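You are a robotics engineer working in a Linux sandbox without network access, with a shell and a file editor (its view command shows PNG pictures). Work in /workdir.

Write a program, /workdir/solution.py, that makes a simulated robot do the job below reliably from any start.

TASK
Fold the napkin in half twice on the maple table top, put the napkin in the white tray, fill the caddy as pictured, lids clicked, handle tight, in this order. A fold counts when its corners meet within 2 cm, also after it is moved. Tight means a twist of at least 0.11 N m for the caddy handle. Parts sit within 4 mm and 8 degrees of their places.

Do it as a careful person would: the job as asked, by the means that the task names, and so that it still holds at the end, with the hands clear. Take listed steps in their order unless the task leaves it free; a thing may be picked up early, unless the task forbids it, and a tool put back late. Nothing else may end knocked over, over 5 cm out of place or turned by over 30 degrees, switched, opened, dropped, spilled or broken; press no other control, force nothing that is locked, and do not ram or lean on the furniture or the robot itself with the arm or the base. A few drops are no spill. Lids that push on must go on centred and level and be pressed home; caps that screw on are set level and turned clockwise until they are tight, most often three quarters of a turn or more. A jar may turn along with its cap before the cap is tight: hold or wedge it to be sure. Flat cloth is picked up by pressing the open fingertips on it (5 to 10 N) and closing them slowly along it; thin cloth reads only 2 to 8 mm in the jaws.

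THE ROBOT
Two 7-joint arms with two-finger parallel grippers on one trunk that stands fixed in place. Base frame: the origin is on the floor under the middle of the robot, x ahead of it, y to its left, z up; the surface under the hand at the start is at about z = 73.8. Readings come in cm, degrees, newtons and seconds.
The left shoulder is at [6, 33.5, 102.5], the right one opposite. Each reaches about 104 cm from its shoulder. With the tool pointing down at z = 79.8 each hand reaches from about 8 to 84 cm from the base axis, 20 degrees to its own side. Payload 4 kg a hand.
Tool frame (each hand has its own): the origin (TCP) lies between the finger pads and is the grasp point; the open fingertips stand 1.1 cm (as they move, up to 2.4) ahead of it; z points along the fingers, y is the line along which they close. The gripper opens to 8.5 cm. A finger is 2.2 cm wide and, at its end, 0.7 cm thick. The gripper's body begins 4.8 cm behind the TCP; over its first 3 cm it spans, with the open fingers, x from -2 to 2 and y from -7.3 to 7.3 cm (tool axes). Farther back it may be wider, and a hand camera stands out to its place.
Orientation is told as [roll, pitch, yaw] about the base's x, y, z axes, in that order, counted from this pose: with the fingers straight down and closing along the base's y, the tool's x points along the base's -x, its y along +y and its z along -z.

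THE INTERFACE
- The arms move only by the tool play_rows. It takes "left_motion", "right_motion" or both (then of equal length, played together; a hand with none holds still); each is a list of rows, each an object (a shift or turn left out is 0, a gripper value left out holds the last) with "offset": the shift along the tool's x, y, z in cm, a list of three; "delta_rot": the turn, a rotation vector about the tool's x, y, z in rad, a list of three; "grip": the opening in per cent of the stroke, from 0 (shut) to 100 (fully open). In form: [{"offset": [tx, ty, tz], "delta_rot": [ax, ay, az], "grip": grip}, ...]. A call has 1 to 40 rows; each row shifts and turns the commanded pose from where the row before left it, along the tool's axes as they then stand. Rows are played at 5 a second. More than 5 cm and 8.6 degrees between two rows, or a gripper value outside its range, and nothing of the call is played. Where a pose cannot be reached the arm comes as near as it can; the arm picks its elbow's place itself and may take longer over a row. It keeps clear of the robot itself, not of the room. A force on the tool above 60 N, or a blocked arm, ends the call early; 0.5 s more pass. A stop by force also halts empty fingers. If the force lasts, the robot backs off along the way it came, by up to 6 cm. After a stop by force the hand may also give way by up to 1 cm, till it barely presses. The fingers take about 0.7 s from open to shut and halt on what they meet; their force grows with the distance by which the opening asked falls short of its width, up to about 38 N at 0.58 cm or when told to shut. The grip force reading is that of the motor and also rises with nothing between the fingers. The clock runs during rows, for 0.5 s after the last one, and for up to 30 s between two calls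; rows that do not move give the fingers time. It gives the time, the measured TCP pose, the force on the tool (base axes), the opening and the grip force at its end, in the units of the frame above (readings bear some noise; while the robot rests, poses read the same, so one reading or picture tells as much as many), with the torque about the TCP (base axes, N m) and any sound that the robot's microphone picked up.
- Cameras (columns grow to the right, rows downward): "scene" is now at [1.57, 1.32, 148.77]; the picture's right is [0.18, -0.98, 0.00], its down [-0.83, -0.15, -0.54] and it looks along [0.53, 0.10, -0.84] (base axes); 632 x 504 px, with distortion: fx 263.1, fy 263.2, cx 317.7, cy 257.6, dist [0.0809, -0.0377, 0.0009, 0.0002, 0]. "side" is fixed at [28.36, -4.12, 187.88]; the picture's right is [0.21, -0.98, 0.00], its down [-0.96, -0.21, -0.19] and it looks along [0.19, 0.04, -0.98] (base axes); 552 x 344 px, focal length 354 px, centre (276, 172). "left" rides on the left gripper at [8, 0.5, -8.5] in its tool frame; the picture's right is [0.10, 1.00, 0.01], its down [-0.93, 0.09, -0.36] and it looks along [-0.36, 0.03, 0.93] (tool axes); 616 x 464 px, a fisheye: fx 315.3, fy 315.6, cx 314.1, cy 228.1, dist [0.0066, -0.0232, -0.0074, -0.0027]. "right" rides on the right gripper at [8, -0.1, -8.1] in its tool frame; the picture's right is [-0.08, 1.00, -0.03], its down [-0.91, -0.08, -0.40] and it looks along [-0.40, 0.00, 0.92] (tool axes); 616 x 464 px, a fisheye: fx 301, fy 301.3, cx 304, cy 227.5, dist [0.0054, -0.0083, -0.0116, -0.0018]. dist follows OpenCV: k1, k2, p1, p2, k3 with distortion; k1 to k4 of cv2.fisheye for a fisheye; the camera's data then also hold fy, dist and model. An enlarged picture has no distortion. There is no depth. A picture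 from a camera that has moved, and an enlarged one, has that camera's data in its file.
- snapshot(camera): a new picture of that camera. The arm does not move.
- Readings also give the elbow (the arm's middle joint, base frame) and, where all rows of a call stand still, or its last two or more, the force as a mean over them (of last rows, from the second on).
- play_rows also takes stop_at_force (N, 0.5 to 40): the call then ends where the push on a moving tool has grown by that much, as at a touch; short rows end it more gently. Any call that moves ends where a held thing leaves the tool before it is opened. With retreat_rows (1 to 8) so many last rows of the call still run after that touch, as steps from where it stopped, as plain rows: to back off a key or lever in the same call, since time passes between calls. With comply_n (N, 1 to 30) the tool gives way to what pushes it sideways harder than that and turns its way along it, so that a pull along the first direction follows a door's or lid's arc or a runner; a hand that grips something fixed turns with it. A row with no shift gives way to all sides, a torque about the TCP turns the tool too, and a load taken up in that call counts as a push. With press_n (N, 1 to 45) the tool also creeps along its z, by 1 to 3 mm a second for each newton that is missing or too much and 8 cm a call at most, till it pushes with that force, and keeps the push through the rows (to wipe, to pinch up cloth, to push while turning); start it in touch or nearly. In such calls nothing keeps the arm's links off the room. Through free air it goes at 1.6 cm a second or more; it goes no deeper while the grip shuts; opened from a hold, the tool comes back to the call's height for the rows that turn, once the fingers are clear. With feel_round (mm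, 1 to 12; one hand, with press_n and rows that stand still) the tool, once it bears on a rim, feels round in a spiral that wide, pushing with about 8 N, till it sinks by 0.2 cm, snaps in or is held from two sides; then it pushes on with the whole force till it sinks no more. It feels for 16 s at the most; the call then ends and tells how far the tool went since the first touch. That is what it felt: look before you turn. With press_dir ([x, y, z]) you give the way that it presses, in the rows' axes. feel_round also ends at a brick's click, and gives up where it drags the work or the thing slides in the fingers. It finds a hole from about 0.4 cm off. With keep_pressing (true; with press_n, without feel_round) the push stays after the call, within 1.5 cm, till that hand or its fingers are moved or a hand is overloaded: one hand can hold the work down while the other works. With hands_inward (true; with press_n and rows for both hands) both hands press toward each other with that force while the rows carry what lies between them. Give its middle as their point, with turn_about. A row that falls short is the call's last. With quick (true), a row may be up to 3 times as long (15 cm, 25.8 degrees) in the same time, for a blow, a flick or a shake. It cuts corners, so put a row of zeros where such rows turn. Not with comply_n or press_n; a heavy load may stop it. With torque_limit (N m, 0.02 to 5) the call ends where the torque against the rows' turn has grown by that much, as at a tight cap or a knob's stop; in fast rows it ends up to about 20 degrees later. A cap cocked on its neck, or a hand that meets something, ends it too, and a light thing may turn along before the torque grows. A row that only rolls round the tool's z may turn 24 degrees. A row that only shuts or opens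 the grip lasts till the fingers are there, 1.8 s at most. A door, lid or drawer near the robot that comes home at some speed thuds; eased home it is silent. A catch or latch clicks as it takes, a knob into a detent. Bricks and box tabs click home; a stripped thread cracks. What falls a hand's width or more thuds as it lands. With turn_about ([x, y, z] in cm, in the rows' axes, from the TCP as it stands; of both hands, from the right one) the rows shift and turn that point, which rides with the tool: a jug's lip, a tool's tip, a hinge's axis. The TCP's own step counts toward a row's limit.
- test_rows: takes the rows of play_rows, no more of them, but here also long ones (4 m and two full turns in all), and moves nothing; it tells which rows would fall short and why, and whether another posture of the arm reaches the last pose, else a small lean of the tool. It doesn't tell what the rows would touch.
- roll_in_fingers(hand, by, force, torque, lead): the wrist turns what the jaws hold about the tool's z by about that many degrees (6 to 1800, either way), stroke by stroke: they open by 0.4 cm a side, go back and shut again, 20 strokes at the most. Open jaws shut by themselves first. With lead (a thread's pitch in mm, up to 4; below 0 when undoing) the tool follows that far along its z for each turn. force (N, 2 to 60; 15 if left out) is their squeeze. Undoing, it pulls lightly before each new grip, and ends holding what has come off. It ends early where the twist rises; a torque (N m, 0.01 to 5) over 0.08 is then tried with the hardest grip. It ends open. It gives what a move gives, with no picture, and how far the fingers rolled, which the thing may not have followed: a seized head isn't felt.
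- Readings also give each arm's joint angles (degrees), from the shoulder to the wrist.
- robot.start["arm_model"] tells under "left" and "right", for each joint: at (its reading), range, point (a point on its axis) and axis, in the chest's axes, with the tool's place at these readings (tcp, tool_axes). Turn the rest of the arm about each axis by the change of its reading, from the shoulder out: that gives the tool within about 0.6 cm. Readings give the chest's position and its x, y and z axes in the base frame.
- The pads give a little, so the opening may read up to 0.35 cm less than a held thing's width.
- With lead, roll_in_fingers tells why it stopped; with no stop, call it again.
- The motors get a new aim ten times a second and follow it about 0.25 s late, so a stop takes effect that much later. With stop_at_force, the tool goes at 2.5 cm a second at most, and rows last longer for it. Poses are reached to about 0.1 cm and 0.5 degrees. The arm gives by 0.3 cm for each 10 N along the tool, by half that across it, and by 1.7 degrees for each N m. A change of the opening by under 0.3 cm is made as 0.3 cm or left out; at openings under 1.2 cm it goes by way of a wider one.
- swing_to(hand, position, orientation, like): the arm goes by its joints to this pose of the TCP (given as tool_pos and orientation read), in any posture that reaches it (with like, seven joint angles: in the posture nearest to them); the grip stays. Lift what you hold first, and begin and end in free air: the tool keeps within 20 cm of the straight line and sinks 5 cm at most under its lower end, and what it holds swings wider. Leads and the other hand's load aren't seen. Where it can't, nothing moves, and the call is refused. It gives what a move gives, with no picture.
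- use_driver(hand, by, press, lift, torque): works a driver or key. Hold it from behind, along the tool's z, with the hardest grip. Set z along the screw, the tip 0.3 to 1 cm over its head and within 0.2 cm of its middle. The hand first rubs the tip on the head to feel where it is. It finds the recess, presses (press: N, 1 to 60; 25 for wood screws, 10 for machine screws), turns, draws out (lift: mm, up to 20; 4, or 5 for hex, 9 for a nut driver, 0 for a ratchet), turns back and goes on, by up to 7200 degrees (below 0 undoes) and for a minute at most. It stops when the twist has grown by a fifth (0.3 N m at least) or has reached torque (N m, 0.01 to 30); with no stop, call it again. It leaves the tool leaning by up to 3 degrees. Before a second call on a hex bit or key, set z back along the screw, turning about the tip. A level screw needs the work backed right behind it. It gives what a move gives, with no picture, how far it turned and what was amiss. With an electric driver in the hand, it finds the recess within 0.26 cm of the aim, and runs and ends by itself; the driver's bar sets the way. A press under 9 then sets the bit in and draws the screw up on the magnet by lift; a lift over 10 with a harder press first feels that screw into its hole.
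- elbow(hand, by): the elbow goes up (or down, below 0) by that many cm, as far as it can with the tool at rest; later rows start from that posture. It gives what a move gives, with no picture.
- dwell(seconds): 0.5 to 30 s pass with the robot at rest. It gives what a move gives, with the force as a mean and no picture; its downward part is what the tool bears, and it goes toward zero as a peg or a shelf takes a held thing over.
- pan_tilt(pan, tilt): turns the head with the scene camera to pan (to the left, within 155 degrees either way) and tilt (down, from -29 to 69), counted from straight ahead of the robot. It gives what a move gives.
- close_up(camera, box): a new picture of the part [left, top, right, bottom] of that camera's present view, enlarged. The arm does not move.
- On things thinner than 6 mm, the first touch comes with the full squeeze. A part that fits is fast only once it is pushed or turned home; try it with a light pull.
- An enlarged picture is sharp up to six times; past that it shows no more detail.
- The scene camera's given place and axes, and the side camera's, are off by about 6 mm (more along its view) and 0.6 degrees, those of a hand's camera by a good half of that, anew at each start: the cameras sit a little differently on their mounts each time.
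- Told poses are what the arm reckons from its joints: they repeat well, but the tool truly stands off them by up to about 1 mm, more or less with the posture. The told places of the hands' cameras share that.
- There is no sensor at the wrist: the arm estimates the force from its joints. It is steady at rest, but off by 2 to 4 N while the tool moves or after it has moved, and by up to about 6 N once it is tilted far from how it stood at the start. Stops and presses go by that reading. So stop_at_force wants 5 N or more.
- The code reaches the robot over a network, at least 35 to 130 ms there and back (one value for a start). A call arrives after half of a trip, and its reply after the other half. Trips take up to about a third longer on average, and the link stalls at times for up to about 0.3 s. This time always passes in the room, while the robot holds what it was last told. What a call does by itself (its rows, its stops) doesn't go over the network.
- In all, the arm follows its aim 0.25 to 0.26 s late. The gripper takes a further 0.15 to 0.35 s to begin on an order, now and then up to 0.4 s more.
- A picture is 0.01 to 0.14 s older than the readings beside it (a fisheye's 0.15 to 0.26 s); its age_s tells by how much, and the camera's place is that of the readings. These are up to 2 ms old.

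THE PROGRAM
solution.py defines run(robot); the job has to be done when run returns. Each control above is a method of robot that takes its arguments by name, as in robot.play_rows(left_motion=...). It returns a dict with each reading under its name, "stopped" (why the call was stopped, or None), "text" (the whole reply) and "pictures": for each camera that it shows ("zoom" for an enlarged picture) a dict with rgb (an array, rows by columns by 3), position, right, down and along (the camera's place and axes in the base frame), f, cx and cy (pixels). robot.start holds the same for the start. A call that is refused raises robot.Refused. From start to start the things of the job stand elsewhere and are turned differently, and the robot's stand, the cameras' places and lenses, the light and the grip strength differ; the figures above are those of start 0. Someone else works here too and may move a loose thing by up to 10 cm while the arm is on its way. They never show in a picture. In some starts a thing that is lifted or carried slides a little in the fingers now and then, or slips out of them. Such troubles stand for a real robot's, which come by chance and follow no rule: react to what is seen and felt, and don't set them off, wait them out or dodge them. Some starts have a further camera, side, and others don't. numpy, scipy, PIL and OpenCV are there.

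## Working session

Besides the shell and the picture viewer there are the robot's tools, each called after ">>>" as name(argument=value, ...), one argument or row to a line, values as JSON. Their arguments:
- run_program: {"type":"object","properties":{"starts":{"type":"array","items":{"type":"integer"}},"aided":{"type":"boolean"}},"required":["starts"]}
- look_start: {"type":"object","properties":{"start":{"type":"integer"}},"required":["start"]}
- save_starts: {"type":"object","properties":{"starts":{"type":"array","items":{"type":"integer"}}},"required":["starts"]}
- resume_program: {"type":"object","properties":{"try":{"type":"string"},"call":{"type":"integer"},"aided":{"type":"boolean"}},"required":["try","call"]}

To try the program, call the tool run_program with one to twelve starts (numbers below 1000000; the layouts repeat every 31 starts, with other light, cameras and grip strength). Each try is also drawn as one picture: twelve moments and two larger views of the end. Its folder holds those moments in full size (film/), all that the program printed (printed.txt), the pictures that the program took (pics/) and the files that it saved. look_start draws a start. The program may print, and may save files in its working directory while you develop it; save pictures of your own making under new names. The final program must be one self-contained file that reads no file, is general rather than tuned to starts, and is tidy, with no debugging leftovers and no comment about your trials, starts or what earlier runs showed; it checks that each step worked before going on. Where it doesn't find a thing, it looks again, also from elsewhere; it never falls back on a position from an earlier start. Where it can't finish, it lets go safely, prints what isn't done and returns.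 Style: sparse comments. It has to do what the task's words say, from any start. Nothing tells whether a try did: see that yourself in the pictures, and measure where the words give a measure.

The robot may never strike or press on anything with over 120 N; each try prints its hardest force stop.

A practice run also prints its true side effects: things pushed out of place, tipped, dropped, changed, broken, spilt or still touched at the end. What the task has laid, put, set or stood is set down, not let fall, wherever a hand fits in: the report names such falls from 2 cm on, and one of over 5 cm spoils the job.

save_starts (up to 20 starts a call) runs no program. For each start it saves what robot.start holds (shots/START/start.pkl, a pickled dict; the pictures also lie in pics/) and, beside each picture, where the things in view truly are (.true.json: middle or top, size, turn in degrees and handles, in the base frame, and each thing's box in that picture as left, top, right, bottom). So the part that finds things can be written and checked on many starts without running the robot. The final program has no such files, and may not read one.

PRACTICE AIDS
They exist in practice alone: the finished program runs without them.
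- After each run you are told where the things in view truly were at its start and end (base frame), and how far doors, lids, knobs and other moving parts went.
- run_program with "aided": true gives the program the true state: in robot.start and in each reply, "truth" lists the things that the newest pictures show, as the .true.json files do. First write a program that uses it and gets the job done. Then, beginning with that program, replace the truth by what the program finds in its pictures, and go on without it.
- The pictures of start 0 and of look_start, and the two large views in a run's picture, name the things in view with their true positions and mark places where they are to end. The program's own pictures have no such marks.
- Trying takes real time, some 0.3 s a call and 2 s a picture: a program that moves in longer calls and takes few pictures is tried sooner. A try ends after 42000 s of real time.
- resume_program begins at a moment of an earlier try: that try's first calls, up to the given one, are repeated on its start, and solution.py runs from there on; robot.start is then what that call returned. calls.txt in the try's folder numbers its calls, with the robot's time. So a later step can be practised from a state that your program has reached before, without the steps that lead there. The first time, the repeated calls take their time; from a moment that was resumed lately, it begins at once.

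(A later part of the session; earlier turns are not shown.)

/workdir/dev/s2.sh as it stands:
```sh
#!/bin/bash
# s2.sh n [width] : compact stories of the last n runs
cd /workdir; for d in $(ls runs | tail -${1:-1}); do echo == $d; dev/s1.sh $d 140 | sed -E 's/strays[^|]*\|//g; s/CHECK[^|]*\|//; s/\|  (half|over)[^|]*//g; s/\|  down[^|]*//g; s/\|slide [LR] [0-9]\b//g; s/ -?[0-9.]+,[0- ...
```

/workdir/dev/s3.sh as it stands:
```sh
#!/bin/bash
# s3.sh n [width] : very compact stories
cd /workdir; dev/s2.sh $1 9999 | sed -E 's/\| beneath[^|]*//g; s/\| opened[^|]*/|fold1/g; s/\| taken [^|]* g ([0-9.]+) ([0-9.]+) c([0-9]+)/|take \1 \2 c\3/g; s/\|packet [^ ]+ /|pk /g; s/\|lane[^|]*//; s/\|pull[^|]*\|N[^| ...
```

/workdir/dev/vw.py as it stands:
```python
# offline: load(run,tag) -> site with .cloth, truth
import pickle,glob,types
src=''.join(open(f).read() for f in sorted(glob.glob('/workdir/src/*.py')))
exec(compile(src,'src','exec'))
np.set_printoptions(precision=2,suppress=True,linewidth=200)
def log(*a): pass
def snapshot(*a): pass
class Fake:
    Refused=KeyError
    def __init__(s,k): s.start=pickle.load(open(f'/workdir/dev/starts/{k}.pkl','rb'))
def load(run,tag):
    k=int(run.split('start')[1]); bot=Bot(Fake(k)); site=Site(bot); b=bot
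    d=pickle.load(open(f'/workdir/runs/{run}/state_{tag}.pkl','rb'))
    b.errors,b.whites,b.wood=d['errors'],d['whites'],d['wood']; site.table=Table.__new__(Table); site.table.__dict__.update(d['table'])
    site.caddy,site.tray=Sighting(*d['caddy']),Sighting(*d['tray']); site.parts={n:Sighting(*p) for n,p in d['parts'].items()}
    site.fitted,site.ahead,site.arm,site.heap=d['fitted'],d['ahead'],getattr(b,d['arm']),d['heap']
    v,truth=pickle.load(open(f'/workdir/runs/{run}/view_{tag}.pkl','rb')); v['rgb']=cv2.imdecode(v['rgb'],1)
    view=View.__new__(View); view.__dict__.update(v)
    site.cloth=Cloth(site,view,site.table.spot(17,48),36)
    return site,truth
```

```bash
cd /workdir; python3 dev/f1.py 139; python3 dev/f2.py 139; python3 dev/f3.py 139; dev/s3.sh 12 1300 | sed -E 's/\|carried [LR],[0-2]\.[^|]*//g'
```

```text
139/3:12    26.43  31.7       g 0.2 0.2 | low z [-4.6 -4.6] [-4.8 -4.7] top [-4.6 -4.4] | in [ 0.3  0.1] left [-0.1  0. ] |  [ 32.03  16.29 524.88   0.9 ]
139/15:10   26.13 25.86  31.5 g 0.21 0.21 | low z [-4.5 -4.5] [-5.8 -4.6] top [-4.8 -4.4] | in [ 1.   0.1] left [ 0.2  0.3] |  [ 31.96  16.65 534.06   0.85]
139/0:10    26.16  31.0       g 0.2 0.23 | low z [-4.8 -4.7] [-4.9 -4.8] top [-4.7 -4.6] | in [-0.2  0. ] left [ 0.1  0.5] |  [ 30.19  16.46 507.62   0.71]
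139/0:21    26.27  31.4       g 0.2 0.23 | low z [-4.3 -4.4] [-4.6 -4.7] top [-4.5 -4.5] | in [ 0.5  0.2] left [-0.3  0.1] |  [ 31.81  16.5  527.15   0.86]
139/25:9    26.24 26.5   31.1 g 0.2 0.2 | low z [-3.9 -4.5] [-4.5 -4.8] top [-4.3 -4.6] | in [ 0.1  0.2] left [-0.1  0.1] |  [ 31.71  16.48 526.34   0.84]
139/25:21   26.54  31.6       g 0.2 0.15 | low z [-4.7 -4.7] [-4.8 -5.5] top [-4.6 -4.9] | in [ 0.2  0.6] left [-0.4 -0.1] |  [ 31.77  16.52 526.79   0.78]
139/1:12    26.12  31.0       g 0.2 0.2 | low z [-4.7 -4.5] [-6.4 -6.3] top [-6.2 -6.2] | in [ 0.5  0.2] left [-0.2 -0.2] |  [ 32.09  16.32 515.68   0.9 ]
139/17:10   26.83  31.3       g 0.15 0.15 | low z [-4.5 -3.4] [-5.1 -5. ] top [-4.8 -4.6] | in [ 0.5  0.4] left [ 0.3  0.5] |  [ 32.3   16.4  523.73   0.89]
139/30:9    26.52  31.5       g 0.2 0.2 | low z [-4.6 -2. ] [-6.9 -3.5] top [-6.6 -4.5] | in [ 0.6 -0.3] left [ 1.2  1.4] |  [ 32.67  16.71 543.08   0.88]
139/6:10    26.6  31.6        g 0.16 0.19 | low z [-4.7 -4.7] [-6.4 -6.5] top [-6.2 -6.3] | in [ 0.8  0.2] left [ 0.3  0.4] |  [ 32.16  16.34 519.28   0.88]
139/13:16   26.  31.2         g 0.2 0.2 | low z [-4.5 -4.7] [-5.1 -4.8] top [-4.3 -4.7] | in [ 0.8  0.2] left [-0.1 -0. ] |  [ 32.01  16.38 525.28   0.89]
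139/3    over -0.1, 0.2 -2.0, 0.1 -2.1,-0.7 | after -0.1, 0.1  0.9, 1.1  0.6, 1.1 | 2.0 2.1 1.9
139/15   over  0.2, 0.9 -2.7, 0.9 -2.7, 1.0 | after  0.1, 0.8  0.3, 0.9 -0.1, 1.1 | 1.2
139/0    over -0.1, 0.2 -2.8, 0.3 -2.5, 0.2 | after  0.0, 0.3  0.4, 0.4 -0.3, 0.6 | 0.7
139/25   over -0.1, 0.2 -2.7, 0.4 -2.7,-0.3 | after  0.0, 0.3  0.4, 0.3 -0.5,-0.1 | 1.0
139/1    over -0.1, 0.5 -2.1, 1.1 -2.1, 0.9 | after -0.1, 0.4  0.9, 1.1  0.3, 0.8 | 1.4 1.4 1.3
139/17   over  0.4, 0.4 -2.1, 0.4 -1.6, 0.5 | after  0.4, 0.4  1.1, 0.6  0.6, 0.6 | 1.3 1.5 1.3
139/6    over -0.4, 0.1 -1.9,-0.1 -2.1,-0.4 | after -0.4, 0.2  0.4,-0.1 -0.0,-0.2 | 0.8 0.8 0.6
139/13   over  0.2, 0.2 -1.9, 0.2 -2.0, 0.1 | after  0.2, 0.2  0.7, 0.3  0.3, 0.9 | 1.0 1.2 1.2
run     bite  acr | tip   acr  h lean | sum  drag over after gain | across pred after | in-out len
139/0    2.2  0.8 |-3.3  1.4 1.2 -31 |-1.1  0.7 -2.6  0.0  1.8 | 0.6  0.4 | 0.7  [ 16.9   17.12 
139/1    2.7 -0.2 |-3.4  0.8 1.4 -30 |-0.7 -0.1 -2.0  0.6  1.2 | 1.0  0.7 | 0.5  [ 16.37  16.95 
139/13   2.5  0.2 |-3.2  0.7 1.2 -29 |-0.7  0.0 -2.1  0.4  1.1 | 0.5  0.5 | 0.3  [ 16.5   16.8  
139/15   2.4  0.7 |-3.1  1.0 1.7 -13 |-0.7  0.3 -2.8 -0.0  0.9 | 0.2  0.6 | 0.4  [ 16.65  17.39 
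139/17   2.3  0.6 |-3.1  1.2 1.3 -37 |-0.8  0.3 -2.0  0.7  1.7 | 0.6  0.4 | 0.5  [ 16.47  16.84 
139/25   2.3  0.5 |-3.2  1.0 1.3 -17 |-0.8  0.3 -2.6 -0.1  1.0 | 0.4 -0.0 | 0.9  [ 16.89  17.14 
139/3    2.3  0.8 |-3.0  1.1 1.4 -40 |-0.7  0.2 -2.0  0.8  1.7 | 0.3  1.1 | 0.3  [ 16.12  16.94 
139/6    2.4  0.4 |-3.2  0.5 1.6 -28 |-0.8  0.1 -1.8  0.4  1.2 | 0.0 -0.2 | 0.4  [ 16.6   16.5  
== 139_start0
N0 0.29|Tu L 62 51|To L 34 167|R0.43 1:.29 2:.27 3:.23|L0.23|str 40.7/2.5 4:.26|L0.72|str 31.1/3.0 5:.8 6:.8 7:.84|L0.43|str 31.0/0.7 8:.84|lengths 26.16 span 31.0 side 15.65 -16.39|Tu L 62 27 9:.75|fold1|N10 1.8,0.6,0.6|pk 30.19 16.46 507.62 0.71|R0.43 11:.4 12:.34|L0.29|str 34.5/2.7 13:.46|R0.43|str 30.8/0.8 14:.76 15:.76 16:.8|L0.2|str 31.2/1.3 17:.8|lengths 24.18 span 31.2 side 17.58 -14.65 18:.84|L0.29|str 31.4/1.0 19:.85|lengths 26.27 span 31.4 side 16.11 -16.1 |Tu L 62 27 20:.74|fold1 21:.4,0.4,0.5|pk 31.81 16.5 527.15 0.86 22:.5,0.5,0.5|pk 31.83 16.55 529.27 0.83|take 0.2 5.97 c295|fold2 24:.25 spr 0.8|pk 16.9 17.12 285.12 0.88|NAPKIN FAILED the napkin does not lie folded in the tray|
== 139_start1
N0 0.24|Tu L 52 74|To L 40 147|R0.59 1:.33 2:.29 3:.24|L1.04|str 41.0/2.5 4:.26|L0.44|str 31.6/1.7 5:.84 6:.83 7:.88|L0.53|str 30.0/0.8 8:.81|lengths 26.4 span 29.7 side 14.46 -18.1  9:.86|L0.65|str 31.0/0.9 10:.82|lengths 26.12 span 31.0 side 16.39 -15.63|Tu R 24 37 11:.74|fold1 12:.5,0.3,0.3|pk 32.09 16.32 515.68 0.9  13:.5,0.4,0.4|pk 32.05 16.41 527.26 0.89 14:.5,0.5,0.5|pk 31.85 16.46 526.97 0.89|take 4.0 0.2 c205|fold2 16:.27 spr 1.4|pk 16.37 16.95 279.18 0.76|To L 40 111 17:.27 spr 1.4|pk 17.01 16.76 281.83 0.83|To L 40 111|take 0.27 4.49 c240|tow 101 0| inhand -0.3,0.0,-2.2 0.2,0.0,-2.8 0.6,-0.0,-3.3 0.0,-0.1,-2.1 spread 1.4 yaw -175 lean 60 h 1.3 g 0.24| inhand -0.3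,-0.0,-2.3 0.1,0.1,-2.7 0.6,0.0,-3.4 0.1,0.0,-2.2 spread 1.4 yaw 162 lean 60 h 1.2 g 0.24| inhand -0.2,-0.1,-2.2 0.2,0.0,-2.7 0.7,0.0,-3.3 0.1,-0.0,-2.1 spread 1.4 yaw 140 lean 50 h 1.4 g 0.24| inhand -0.3,-0.1,-2.2 0.1,0.0,-2.7 0.7,0.0,-3.4 0.1,-0.0,-2.2 spread 1.5 yaw 131 lean 44 h 4.0 g 0.24| inhand -0.3,-0.1,-2.2 0.1,0.0,-2.7 0.6,0.1,-3.4 0.0,0.0,-2.2 spread 1.4 yaw 131 lean 44 h 4.0 g 0.24| inhand -0.3,-0.0,-2.2 0.1,0.0,-2.7 0.7,-0.0,-3.3 0.1,0.0,-2.2 spread 1.5 yaw 132 lean 44 h 4.0 g 0.24| inhand -0.2,-0.0,-2.2 0.2,0.1,-2.7 0.8,0.0,-3.3 0.1,-0.0,-2.1 spread 1.4 yaw 117 lean 44 h 4.1 g 0.24| inhand -0.2,-
== 139_start13
N0 0.2|Tu L 62 19|To L 54 132|R0.75 1:.15 2:.21|L0.23 3:.35 4:.34 5:.26 6:.33|R0.23 7:.35 8:.35 9:.26|L0.29|str 40.9/1.9 10:.28|R0.23|str 30.9/2.7 11:.86 12:.87 13:.9|L0.55|str 31.2/1.0 14:.84|lengths 26. span 31.2 side 16.95 -15.09|Tu L 62 19 15:.72|fold1 16:.8,0.2,0.2|pk 32.01 16.38 525.28 0.89 17:.9,0.2,0.2|pk 31.91 16.36 527.65 0.89 18:.7,0.2,0.2|pk 31.88 16.41 528.57 0.89|take 0.2 6.03 c198|fold2 20:.26 spr 1.1|pk 16.5 16.8 278.12 0.85|To L 54 132 21:.27 spr 1.2|pk 16.47 17.3 282.51 0.89|To L 54 132|take 0.32 6.0 c233|tow 118 0| inhand 0.0,0.1,-2.8 0.2,-0.1,-3.4 -0.1,-0.1,-3.2 -0.6,0.1,-3.0 spread 0.8 yaw 163 lean 60 h 1.3 g 0.29| inhand 0.1,0.1,-2.7 0.2,-0.1,-3.5 -0.1,-0.0,-3.2 -0.5,0.0,-3.0 spread 0.9 yaw 141 lean 59 h 1.3 g 0.29| inhand 0.1,0.1,-2.7 0.3,-0.1,-3.5 -0.1,-0.0,-3.2 -0.5,-0.0,-3.1 spread 0.9 yaw 119 lean 52 h 2.6 g 0.29| inhand -0.0,0.1,-2.7 0.3,-0.1,-3.5 -0.0,-0.0,-3.3 -0.5,0.1,-3.1 spread 0.9 yaw 97 lean 44 h 4.0 g 0.29| inhand 0.1,0.0,-2.7 0.3,-0.1,-3.5 0.0,0.0,-3.3 -0.5,0.0,-3.1 spread 1.0 yaw 94 lean 44 h 4.0 g 0.29| inhand 0.0,0.1,-2.7 0.3,-0.1,-3.5 0.0,0.0,-3.3 -0.5,-0.0,-3.1 spread 0.9 yaw 91 lean 39 h 4.1 g 0.29| inhand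 0.0,-0.0,-2.8 0.3,-0.1,-3.5 0.0,-0.1,-3.3 -0.4,-0.0,-3.1 spread 0.9 yaw 74 lean 29 h 4.0 g 0.29| inhand -0.0,0.0,-2.7 0.4,-0.1,-3.6 0
== 139_start15
N0 0.22|Tu R 34 34|To L 54 143|L0.39 1:.39 2:.35|R0.0 3:.33|R0.48|str 40.0/2.0 4:.35|L0.6|str 30.2/1.3 5:.78 6:.78 7:.9|L0.6|str 31.5/1.1 8:.82|len 26.13 25.86|Tu R 36 23 9:.71|fold1 10:.3,0.3,1.|pk 31.96 16.65 534.06 0.85 11:.4,0.4,1.|pk 31.98 16.54 536.51 0.85|take 5.97 0.21 c157|fold2 13:.26 spr 1.2|pk 16.65 17.39 286.72 0.88|L0.21 14:.24|R0.72|str 22.8/2.2 15:.22|R0.21|str 25.3/2.9 16:.19 spr 27.9|L0.72|str 30.2/1.6 17:.48 18:.52|L0.6|str 26.4/0.9 19:.6 20:.67|NAPKIN FAILED the napkin does not lie folded in the tray|
== 139_start17
N0 0.24|Tu R 24 71|To L 36 148|R0.61 1:.35|L0.32|slipped L 2:.32|L0.0 3:.3|L0.72|str 30.1/1.5 4:.34|L0.15|str 32.5/0.7 5:.75 6:.76 7:.79|L0.72|str 31.3/0.9 8:.84|lengths 26.83 span 31.3 side 14.63 -17.62|Tu R 24 23 9:.78|fold1 10:.6,0.9,0.9|pk 32.3 16.4 523.73 0.89 11:.6,0.8,0.8|pk 32.36 16.47 530.3 0.89 12:.6,1.,1.|pk 32.33 16.45 530.35 0.9 |take 6.04 0.25 c208|fold2 14:.26 spr 1.3|pk 16.47 16.84 273.71 0.78|To L 36 112 15:.26 spr 1.5|pk 16.92 16.76 273.46 0.82|To L 36 112|take 0.32 4.48 c243|tow 97 0| inhand -0.5,-0.1,-2.4 -0.5,-0.0,-3.3 -0.3,-0.0,-3.1 -0.7,-0.1,-1.7 spread 1.6 yaw -179 lean 59 h 1.3 g 0.29| inhand -0.5,-0.1,-2.4 -0.5,-0.0,-3.3 -0.3,-0.0,-3.1 -0.7,-0.1,-1.7 spread 1.6 yaw 157 lean 59 h 1.3 g 0.29| inhand -0.5,-0.1,-2.4 -0.6,-0.0,-3.3 -0.4,0.0,-3.1 -0.8,-0.1,-1.8 spread 1.5 yaw 136 lean 60 h 1.3 g 0.29| inhand -0.5,-0.1,-2.4 -0.6,-0.0,-3.2 -0.4,0.1,-3.1 -0.7,-0.1,-1.8 spread 1.4 yaw 114 lean 56 h 1.3 g 0.29| inhand -0.4,-0.0,-2.5 -0.6,-0.1,-3.3 -0.4,0.0,-3.1 -0.7,-0.1,-1.8 spread 1.5 yaw 111 lean 44 h 4.0 g 0.29| inhand -0.4,-0.0,-2.4 -0.6,-0.0,-3.2 -0.5,0.0,-3.1 -0.8,-0.1,-1.8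 spread 1.5 yaw 111 lean 44 h 4.0 g 0.29| inhand -0.5,-0.1,-2.4 -0.6,0.0,-3.2 -0.4,0.0,-3.1 -0.8,-0.1,-1.8 spread 1.4 yaw 111 lean 43 h 4.0 g 0.29| inhand -0.5,-0.1,-2.4 -0.7,-0.0,-3.2 -0.
== 139_start18
N0 0.2|Tu R 35 38|To L 43 147|PRINT 30 stopped in row 13 R hand: the held thing L the tool; the commanded pose is now the measured one; trying again|R0.82 1:.19 2:.23|PRINT 134 the fingers missed the pink lid; trying again|R0.23 3:.3 4:.3|L0.66|str 41.1/1.0 5:.23|R0.66|str 26.0/2.7 6:.25|R0.2|str 40.9/1.0 7:.26|L0.16|str 31.7/2.9 8:.77 9:.76 10:.82|L0.7|str 30.1/0.7 11:.85|len 26.8 27.06 12:.89|NAPKIN FAILED the napkin does not lie folded in the tray|
== 139_start22
N0 0.19|Tu R 31 67|To L 53 248|L0.47 1:.18|R3.85 2:.18|R1.35|str 41.1/-0.4|carried L,19.1,11,R,16.5,31|PRINT 76 the arms cannot carry the napkin that way; looking again 3:.2 4:.23|L0.21 5:.41 6:.34 7:.26|R0.47|str 40.2/5.9 8:.21|L0.47|str 23.2/0.9 9:.38|R0.16|str 24.1/2.9|carried L,19.8,7,R,17.8,36|PRINT 163 the arms cannot carry the napkin that way; looking again 10:.21 11:.22|L0.29 12:.34 13:.24|R0.29|str 40.4/4.2 14:.2|L0.29|str 26.4/2.0 15:.36|PRINT 244 the R hand does not reach its place; looking again 16:.42|NAPKIN FAILED the napkin does not lie folded in the tray|
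== 139_start25
N0 0.24|Tu L 56 53|To L 40 167|L0.2|R0.59|str 40.8/3.3 3:.2|R0.2|str 31.1/2.3 4:.81 5:.79 6:.85|L0.2|str 31.1/0.6 7:.84|len 26.24 26.5|Tu L 56 17 8:.77|fold1 9:.5,0.5,1.1|pk 31.71 16.48 526.34 0.84 10:.5,0.5,0.8|pk 31.74 16.51 528.19 0.82|take 0.2 6.05 c168|fold2 12:.27 spr 1.0|pk 16.89 17.14 283.79 0.87|R0.15 13:.34 14:.28|PRINT 203 the L hand does not reach its place; looking again 15:.28|L0.15 16:.35|R0.64|str 31.3/3.2 17:.78 18:.84|L0.68|str 31.6/1.4 19:.85|lengths 26.54 span 31.6 side 16.33 -15.64|Tu L 56 17 20:.73|fold1 21:.8,0.6,0.6|pk 31.77 16.52 526.79 0.78 22:.6,0.6,0.6|pk 31.81 16.57 531.14 0.76 23:.8,0.6,0.6|pk 31.92 16.62 532.96 0.8 |NAPKIN FAILED the napkin does not lie folded in the tray|
== 139_start3
N0 0.24|Tu R 28 56|To L 38 175|R0.68 1:.33 2:.3 3:.22|L0.23|str 41.1/0.7 4:.25|L0.6|str 31.1/2.0 5:.82 6:.83 7:.87|L0.56|str 31.6/1.0 8:.82|lengths 25.33 span 31.6 side 16.73 -15.44 9:.86|L0.6|str 31.7/1.6 10:.84|lengths 26.43 span 31.7 side 16.4 -15.55|Tu R 30 21 11:.75|fold1 12:.4,0.1,0.1|pk 32.03 16.29 524.88 0.9  13:.4,0.1,0.1|pk 32.19 16.33 527.87 0.89 14:.5,0.2,0.2|pk 32.2 16.44 530.05 0.9 |take 5.95 0.23 c212|fold2 16:.25 spr 1.9|pk 16.12 16.94 269.3 0.7 |To L 38 140 17:.26 spr 2.1|pk 16.81 16.58 273.24 0.82|To L 38 141|take 0.36 4.49 c247|tow 113 0| inhand -0.6,-0.1,-2.1 -0.5,0.1,-3.5 -0.0,-0.0,-3.9 -0.8,-0.1,-2.4 spread 1.9 yaw -164 lean 59 h 1.2 g 0.29| inhand -0.6,-0.1,-2.1 -0.5,0.0,-3.5 0.0,-0.0,-3.9 -0.8,-0.1,-2.5 spread 1.9 yaw 174 lean 60 h 1.3 g 0.29| inhand -0.6,-0.1,-2.2 -0.6,0.1,-3.5 -0.0,0.0,-3.9 -0.8,-0.1,-2.4 spread 1.8 yaw 151 lean 59 h 1.3 g 0.29| inhand -0.6,-0.1,-2.1 -0.6,0.0,-3.5 0.0,0.0,-3.9 -0.8,-0.1,-2.4 spread 1.9 yaw 145 lean 60 h 1.3 g 0.29| inhand -0.6,-0.1,-2.2 -0.6,0.0,-3.4 -0.1,-0.0,-3.9 -0.8,-0.1,-2.5 spread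 1.9 yaw 144 lean 43 h 4.0 g 0.29| inhand -0.6,-0.1,-2.2 -0.6,0.0,-3.5 -0.0,0.0,-3.9 -0.7,-0.0,-2.5 spread 1.9 yaw 144 lean 43 h 4.0 g 0.29| inhand -0.7,-0.1,-2.1 -0.6,-0.0,-3.5 -0.0,-0.0,-4.0 -0.7,-0.0,-2.5 spread 1.9 yaw 139 lean 44 h 4.
== 139_start30
N0 0.24|Tu R 31 81|To L 53 462|L0.2 1:.33 2:.31|R0.24|str 41.0/-0.2 3:.31|L0.65|str 31.5/1.7 4:.81 5:.81 6:.87|L0.2|str 31.5/2.2 7:.8|lengths 26.52 span 31.5 side 13.87 -18.32|Tu R 31 37 8:.75|fold1|slide L 12|N9 1.5,1.4,1.4|pk 32.67 16.71 543.08 0.88|N10 1.5,1.3,1.3|pk 32.95 16.56 546.66 0.87|N11 1.5,1.4,1.4|pk 32.99 16.58 546.39 0.87|take 6.0 0.15 c186|PRINT 189 the fingers did not catch all of the overhanging corners; looking again|N12 1.4,1.4,1.4|pk 33.24 16.57 548.26 0.89|Tu R 31 37|take 6.0 0.15 c201|PRINT 204 the fingers did not catch all of the overhanging corners; looking again|N13 1.3,1.4,1.4|pk 33.48 16.55 550.55 0.89|L0.2|N14 3.4,2.1,2.1|R0.2|str 27.4/2.8 15:.32|R0.0 16:.33|R0.15|str 23.5/2.3 17:.37|L0.2|str 27.8/3.1 18:.74 19:.74 20:.81|L0.2|str 27.8/2.3 21:.71 22:.76|NAPKIN FAILED the napkin does not lie folded in the tray|
== 139_start5
N0 0.2|Tu R 27 84|To L 27 186|R0.39 1:.18|L0.73|str 30.9/3.8 2:.33|R0.76|str 31.0/2.9 3:.26|R0.53|str 39.3/3.0 4:.22|L0.81|str 23.1/1.7 5:.34|R0.2|str 13.3/1.0 6:.4 7:.41|R0.48 8:.34 9:.3 10:.24|L0.39|str 35.4/3.8 11:.31|L0.11|slipped L 12:.36|L0.2|str 29.9/3.7 13:.84 14:.86 15:.87|NAPKIN FAILED the napkin does not lie folded in the tray|
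== 139_start6
N0 0.22|Tu L 59 43|To L 43 143|L0.16 1:.35 2:.29 3:.21|R0.61|str 41.1/0.3 4:.27|L0.67|str 29.8/0.8 5:.85 6:.85 7:.88|L0.64|str 31.6/1.3 8:.85|lengths 26.6 span 31.6 side 15.3 -16.8|Tu L 59 19 9:.74|fold1 10:.5,1.4,1.4|pk 32.16 16.34 519.28 0.88 11:.3,0.4,0.4|pk 32.25 16.46 530.24 0.88 12:.5,0.6,0.6|pk 32.16 16.47 530.62 0.89|take 0.19 6.02 c172|fold2 14:.26 spr 0.8|pk 16.6 16.5 273.42 0.86|To L 43 119 15:.26 spr 0.8|pk 16.6 17.13 279.97 0.88|To L 43 119|take 0.35 6.05 c207|tow 109 0| inhand -0.1,-0.1,-3.0 -0.2,0.1,-3.7 -0.5,-0.1,-3.2 0.3,-0.1,-3.2 spread 0.8 yaw 170 lean 59 h 1.3 g 0.29| inhand -0.0,-0.1,-3.1 -0.1,-0.0,-3.7 -0.5,-0.1,-3.3 0.4,-0.1,-3.2 spread 0.9 yaw 149 lean 60 h 1.3 g 0.29| inhand -0.1,-0.1,-3.0 -0.2,0.1,-3.7 -0.6,0.0,-3.2 0.3,-0.1,-3.2 spread 0.9 yaw 126 lean 59 h 1.3 g 0.29| inhand -0.0,-0.1,-3.0 -0.2,0.1,-3.8 -0.6,0.0,-3.2 0.3,-0.0,-3.3 spread 0.9 yaw 105 lean 50 h 1.4 g 0.29| inhand -0.0,-0.1,-3.1 -0.3,0.0,-3.7 -0.7,-0.0,-3.3 0.4,-0.0,-3.3 spread 1.0 yaw 83 lean 35 h 4.0 g 0.29| inhand -0.0,-0.1,-3.2 -0.3,-0.0,-3.7 -0.7,-0.0,-3.4 0.2,-0.1,-3.4 spread 0.9 yaw 79 lean 30 h 4.0 g 0.29| inhand -0.1,-0.1,-3.1 -0.2,0.0,-3.7 -0.6,-0.0,-3.3 0.3,-0.1,-3.3 spread 0.9 yaw 79 lean 25 h 4.0 g 0.29| inhand -0.1,-0.1,-3.1 -0.2,0.0,-3.7 -0.6,-0.1,-3.3 0.3,-0.1,-3.3 spread 
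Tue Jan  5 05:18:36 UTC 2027
```

```bash
cd /workdir && cp -r src src_v15 && wc -l src/* && cat dev/s3.sh && cat dev/mk.sh dev/final.sh
```

```text
   184 src/a_geom.py
   198 src/b_robot.py
   163 src/c_sight.py
   256 src/d_find.py
   372 src/e_site.py
   290 src/f_parts.py
   201 src/g_caddy.py
   145 src/h_cloth.py
   990 src/i_napkin.py
    29 src/j_main.py
  2828 total
#!/bin/bash
# s3.sh n [width] : very compact stories
cd /workdir; dev/s2.sh $1 9999 | sed -E 's/\| beneath[^|]*//g; s/\| opened[^|]*/|fold1/g; s/\| taken [^|]* g ([0-9.]+) ([0-9.]+) c([0-9]+)/|take \1 \2 c\3/g; s/\|packet [^ ]+ /|pk /g; s/\|lane[^|]*//; s/\|pull[^|]*\|N[^|]*\|arc[^|]*/|fold2/g; s/\|lengths ([0-9.]+ [0-9.]+)[^|]*/|len \1/g; s/place T([a-z])[a-z]+ /T\1 /g; s/P [0-9]+ ([LR]),[-0-9.]+,[0-9.]+,([0-9.]+)(,R,[^|]*)?/\1\2/g; s/\|track ([0-9]+ [0-9]+)[^|]*/|tow \1/g; s/N([0-9]+) 0\.(5|4)[0-9]* near ([0-9.]+) ([0-9.]+) ([0-9.]+) [0-9.]+ spread [0-9.]+/N\1 \3,\4,\5/g; s/near [0-9. ]+spread/spr/g; s/\|N([0-9]+) 0\./ \1:./g; s/\|twists[^|]* ([-0-9.]+)/|tw \1/g' | cut -c1-${2:-1800}
#!/bin/bash
# mk.sh exp.py : library + dev helpers + experiment -> solution.py
cd /workdir; cat src/*.py dev/devlib.py "$@" > solution.py; python3 -m py_compile solution.py
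#!/bin/bash
cd /workdir; cat src/*.py | grep -v '# DEV$' > solution.py; python3 -m py_compile solution.py; wc solution.py
```

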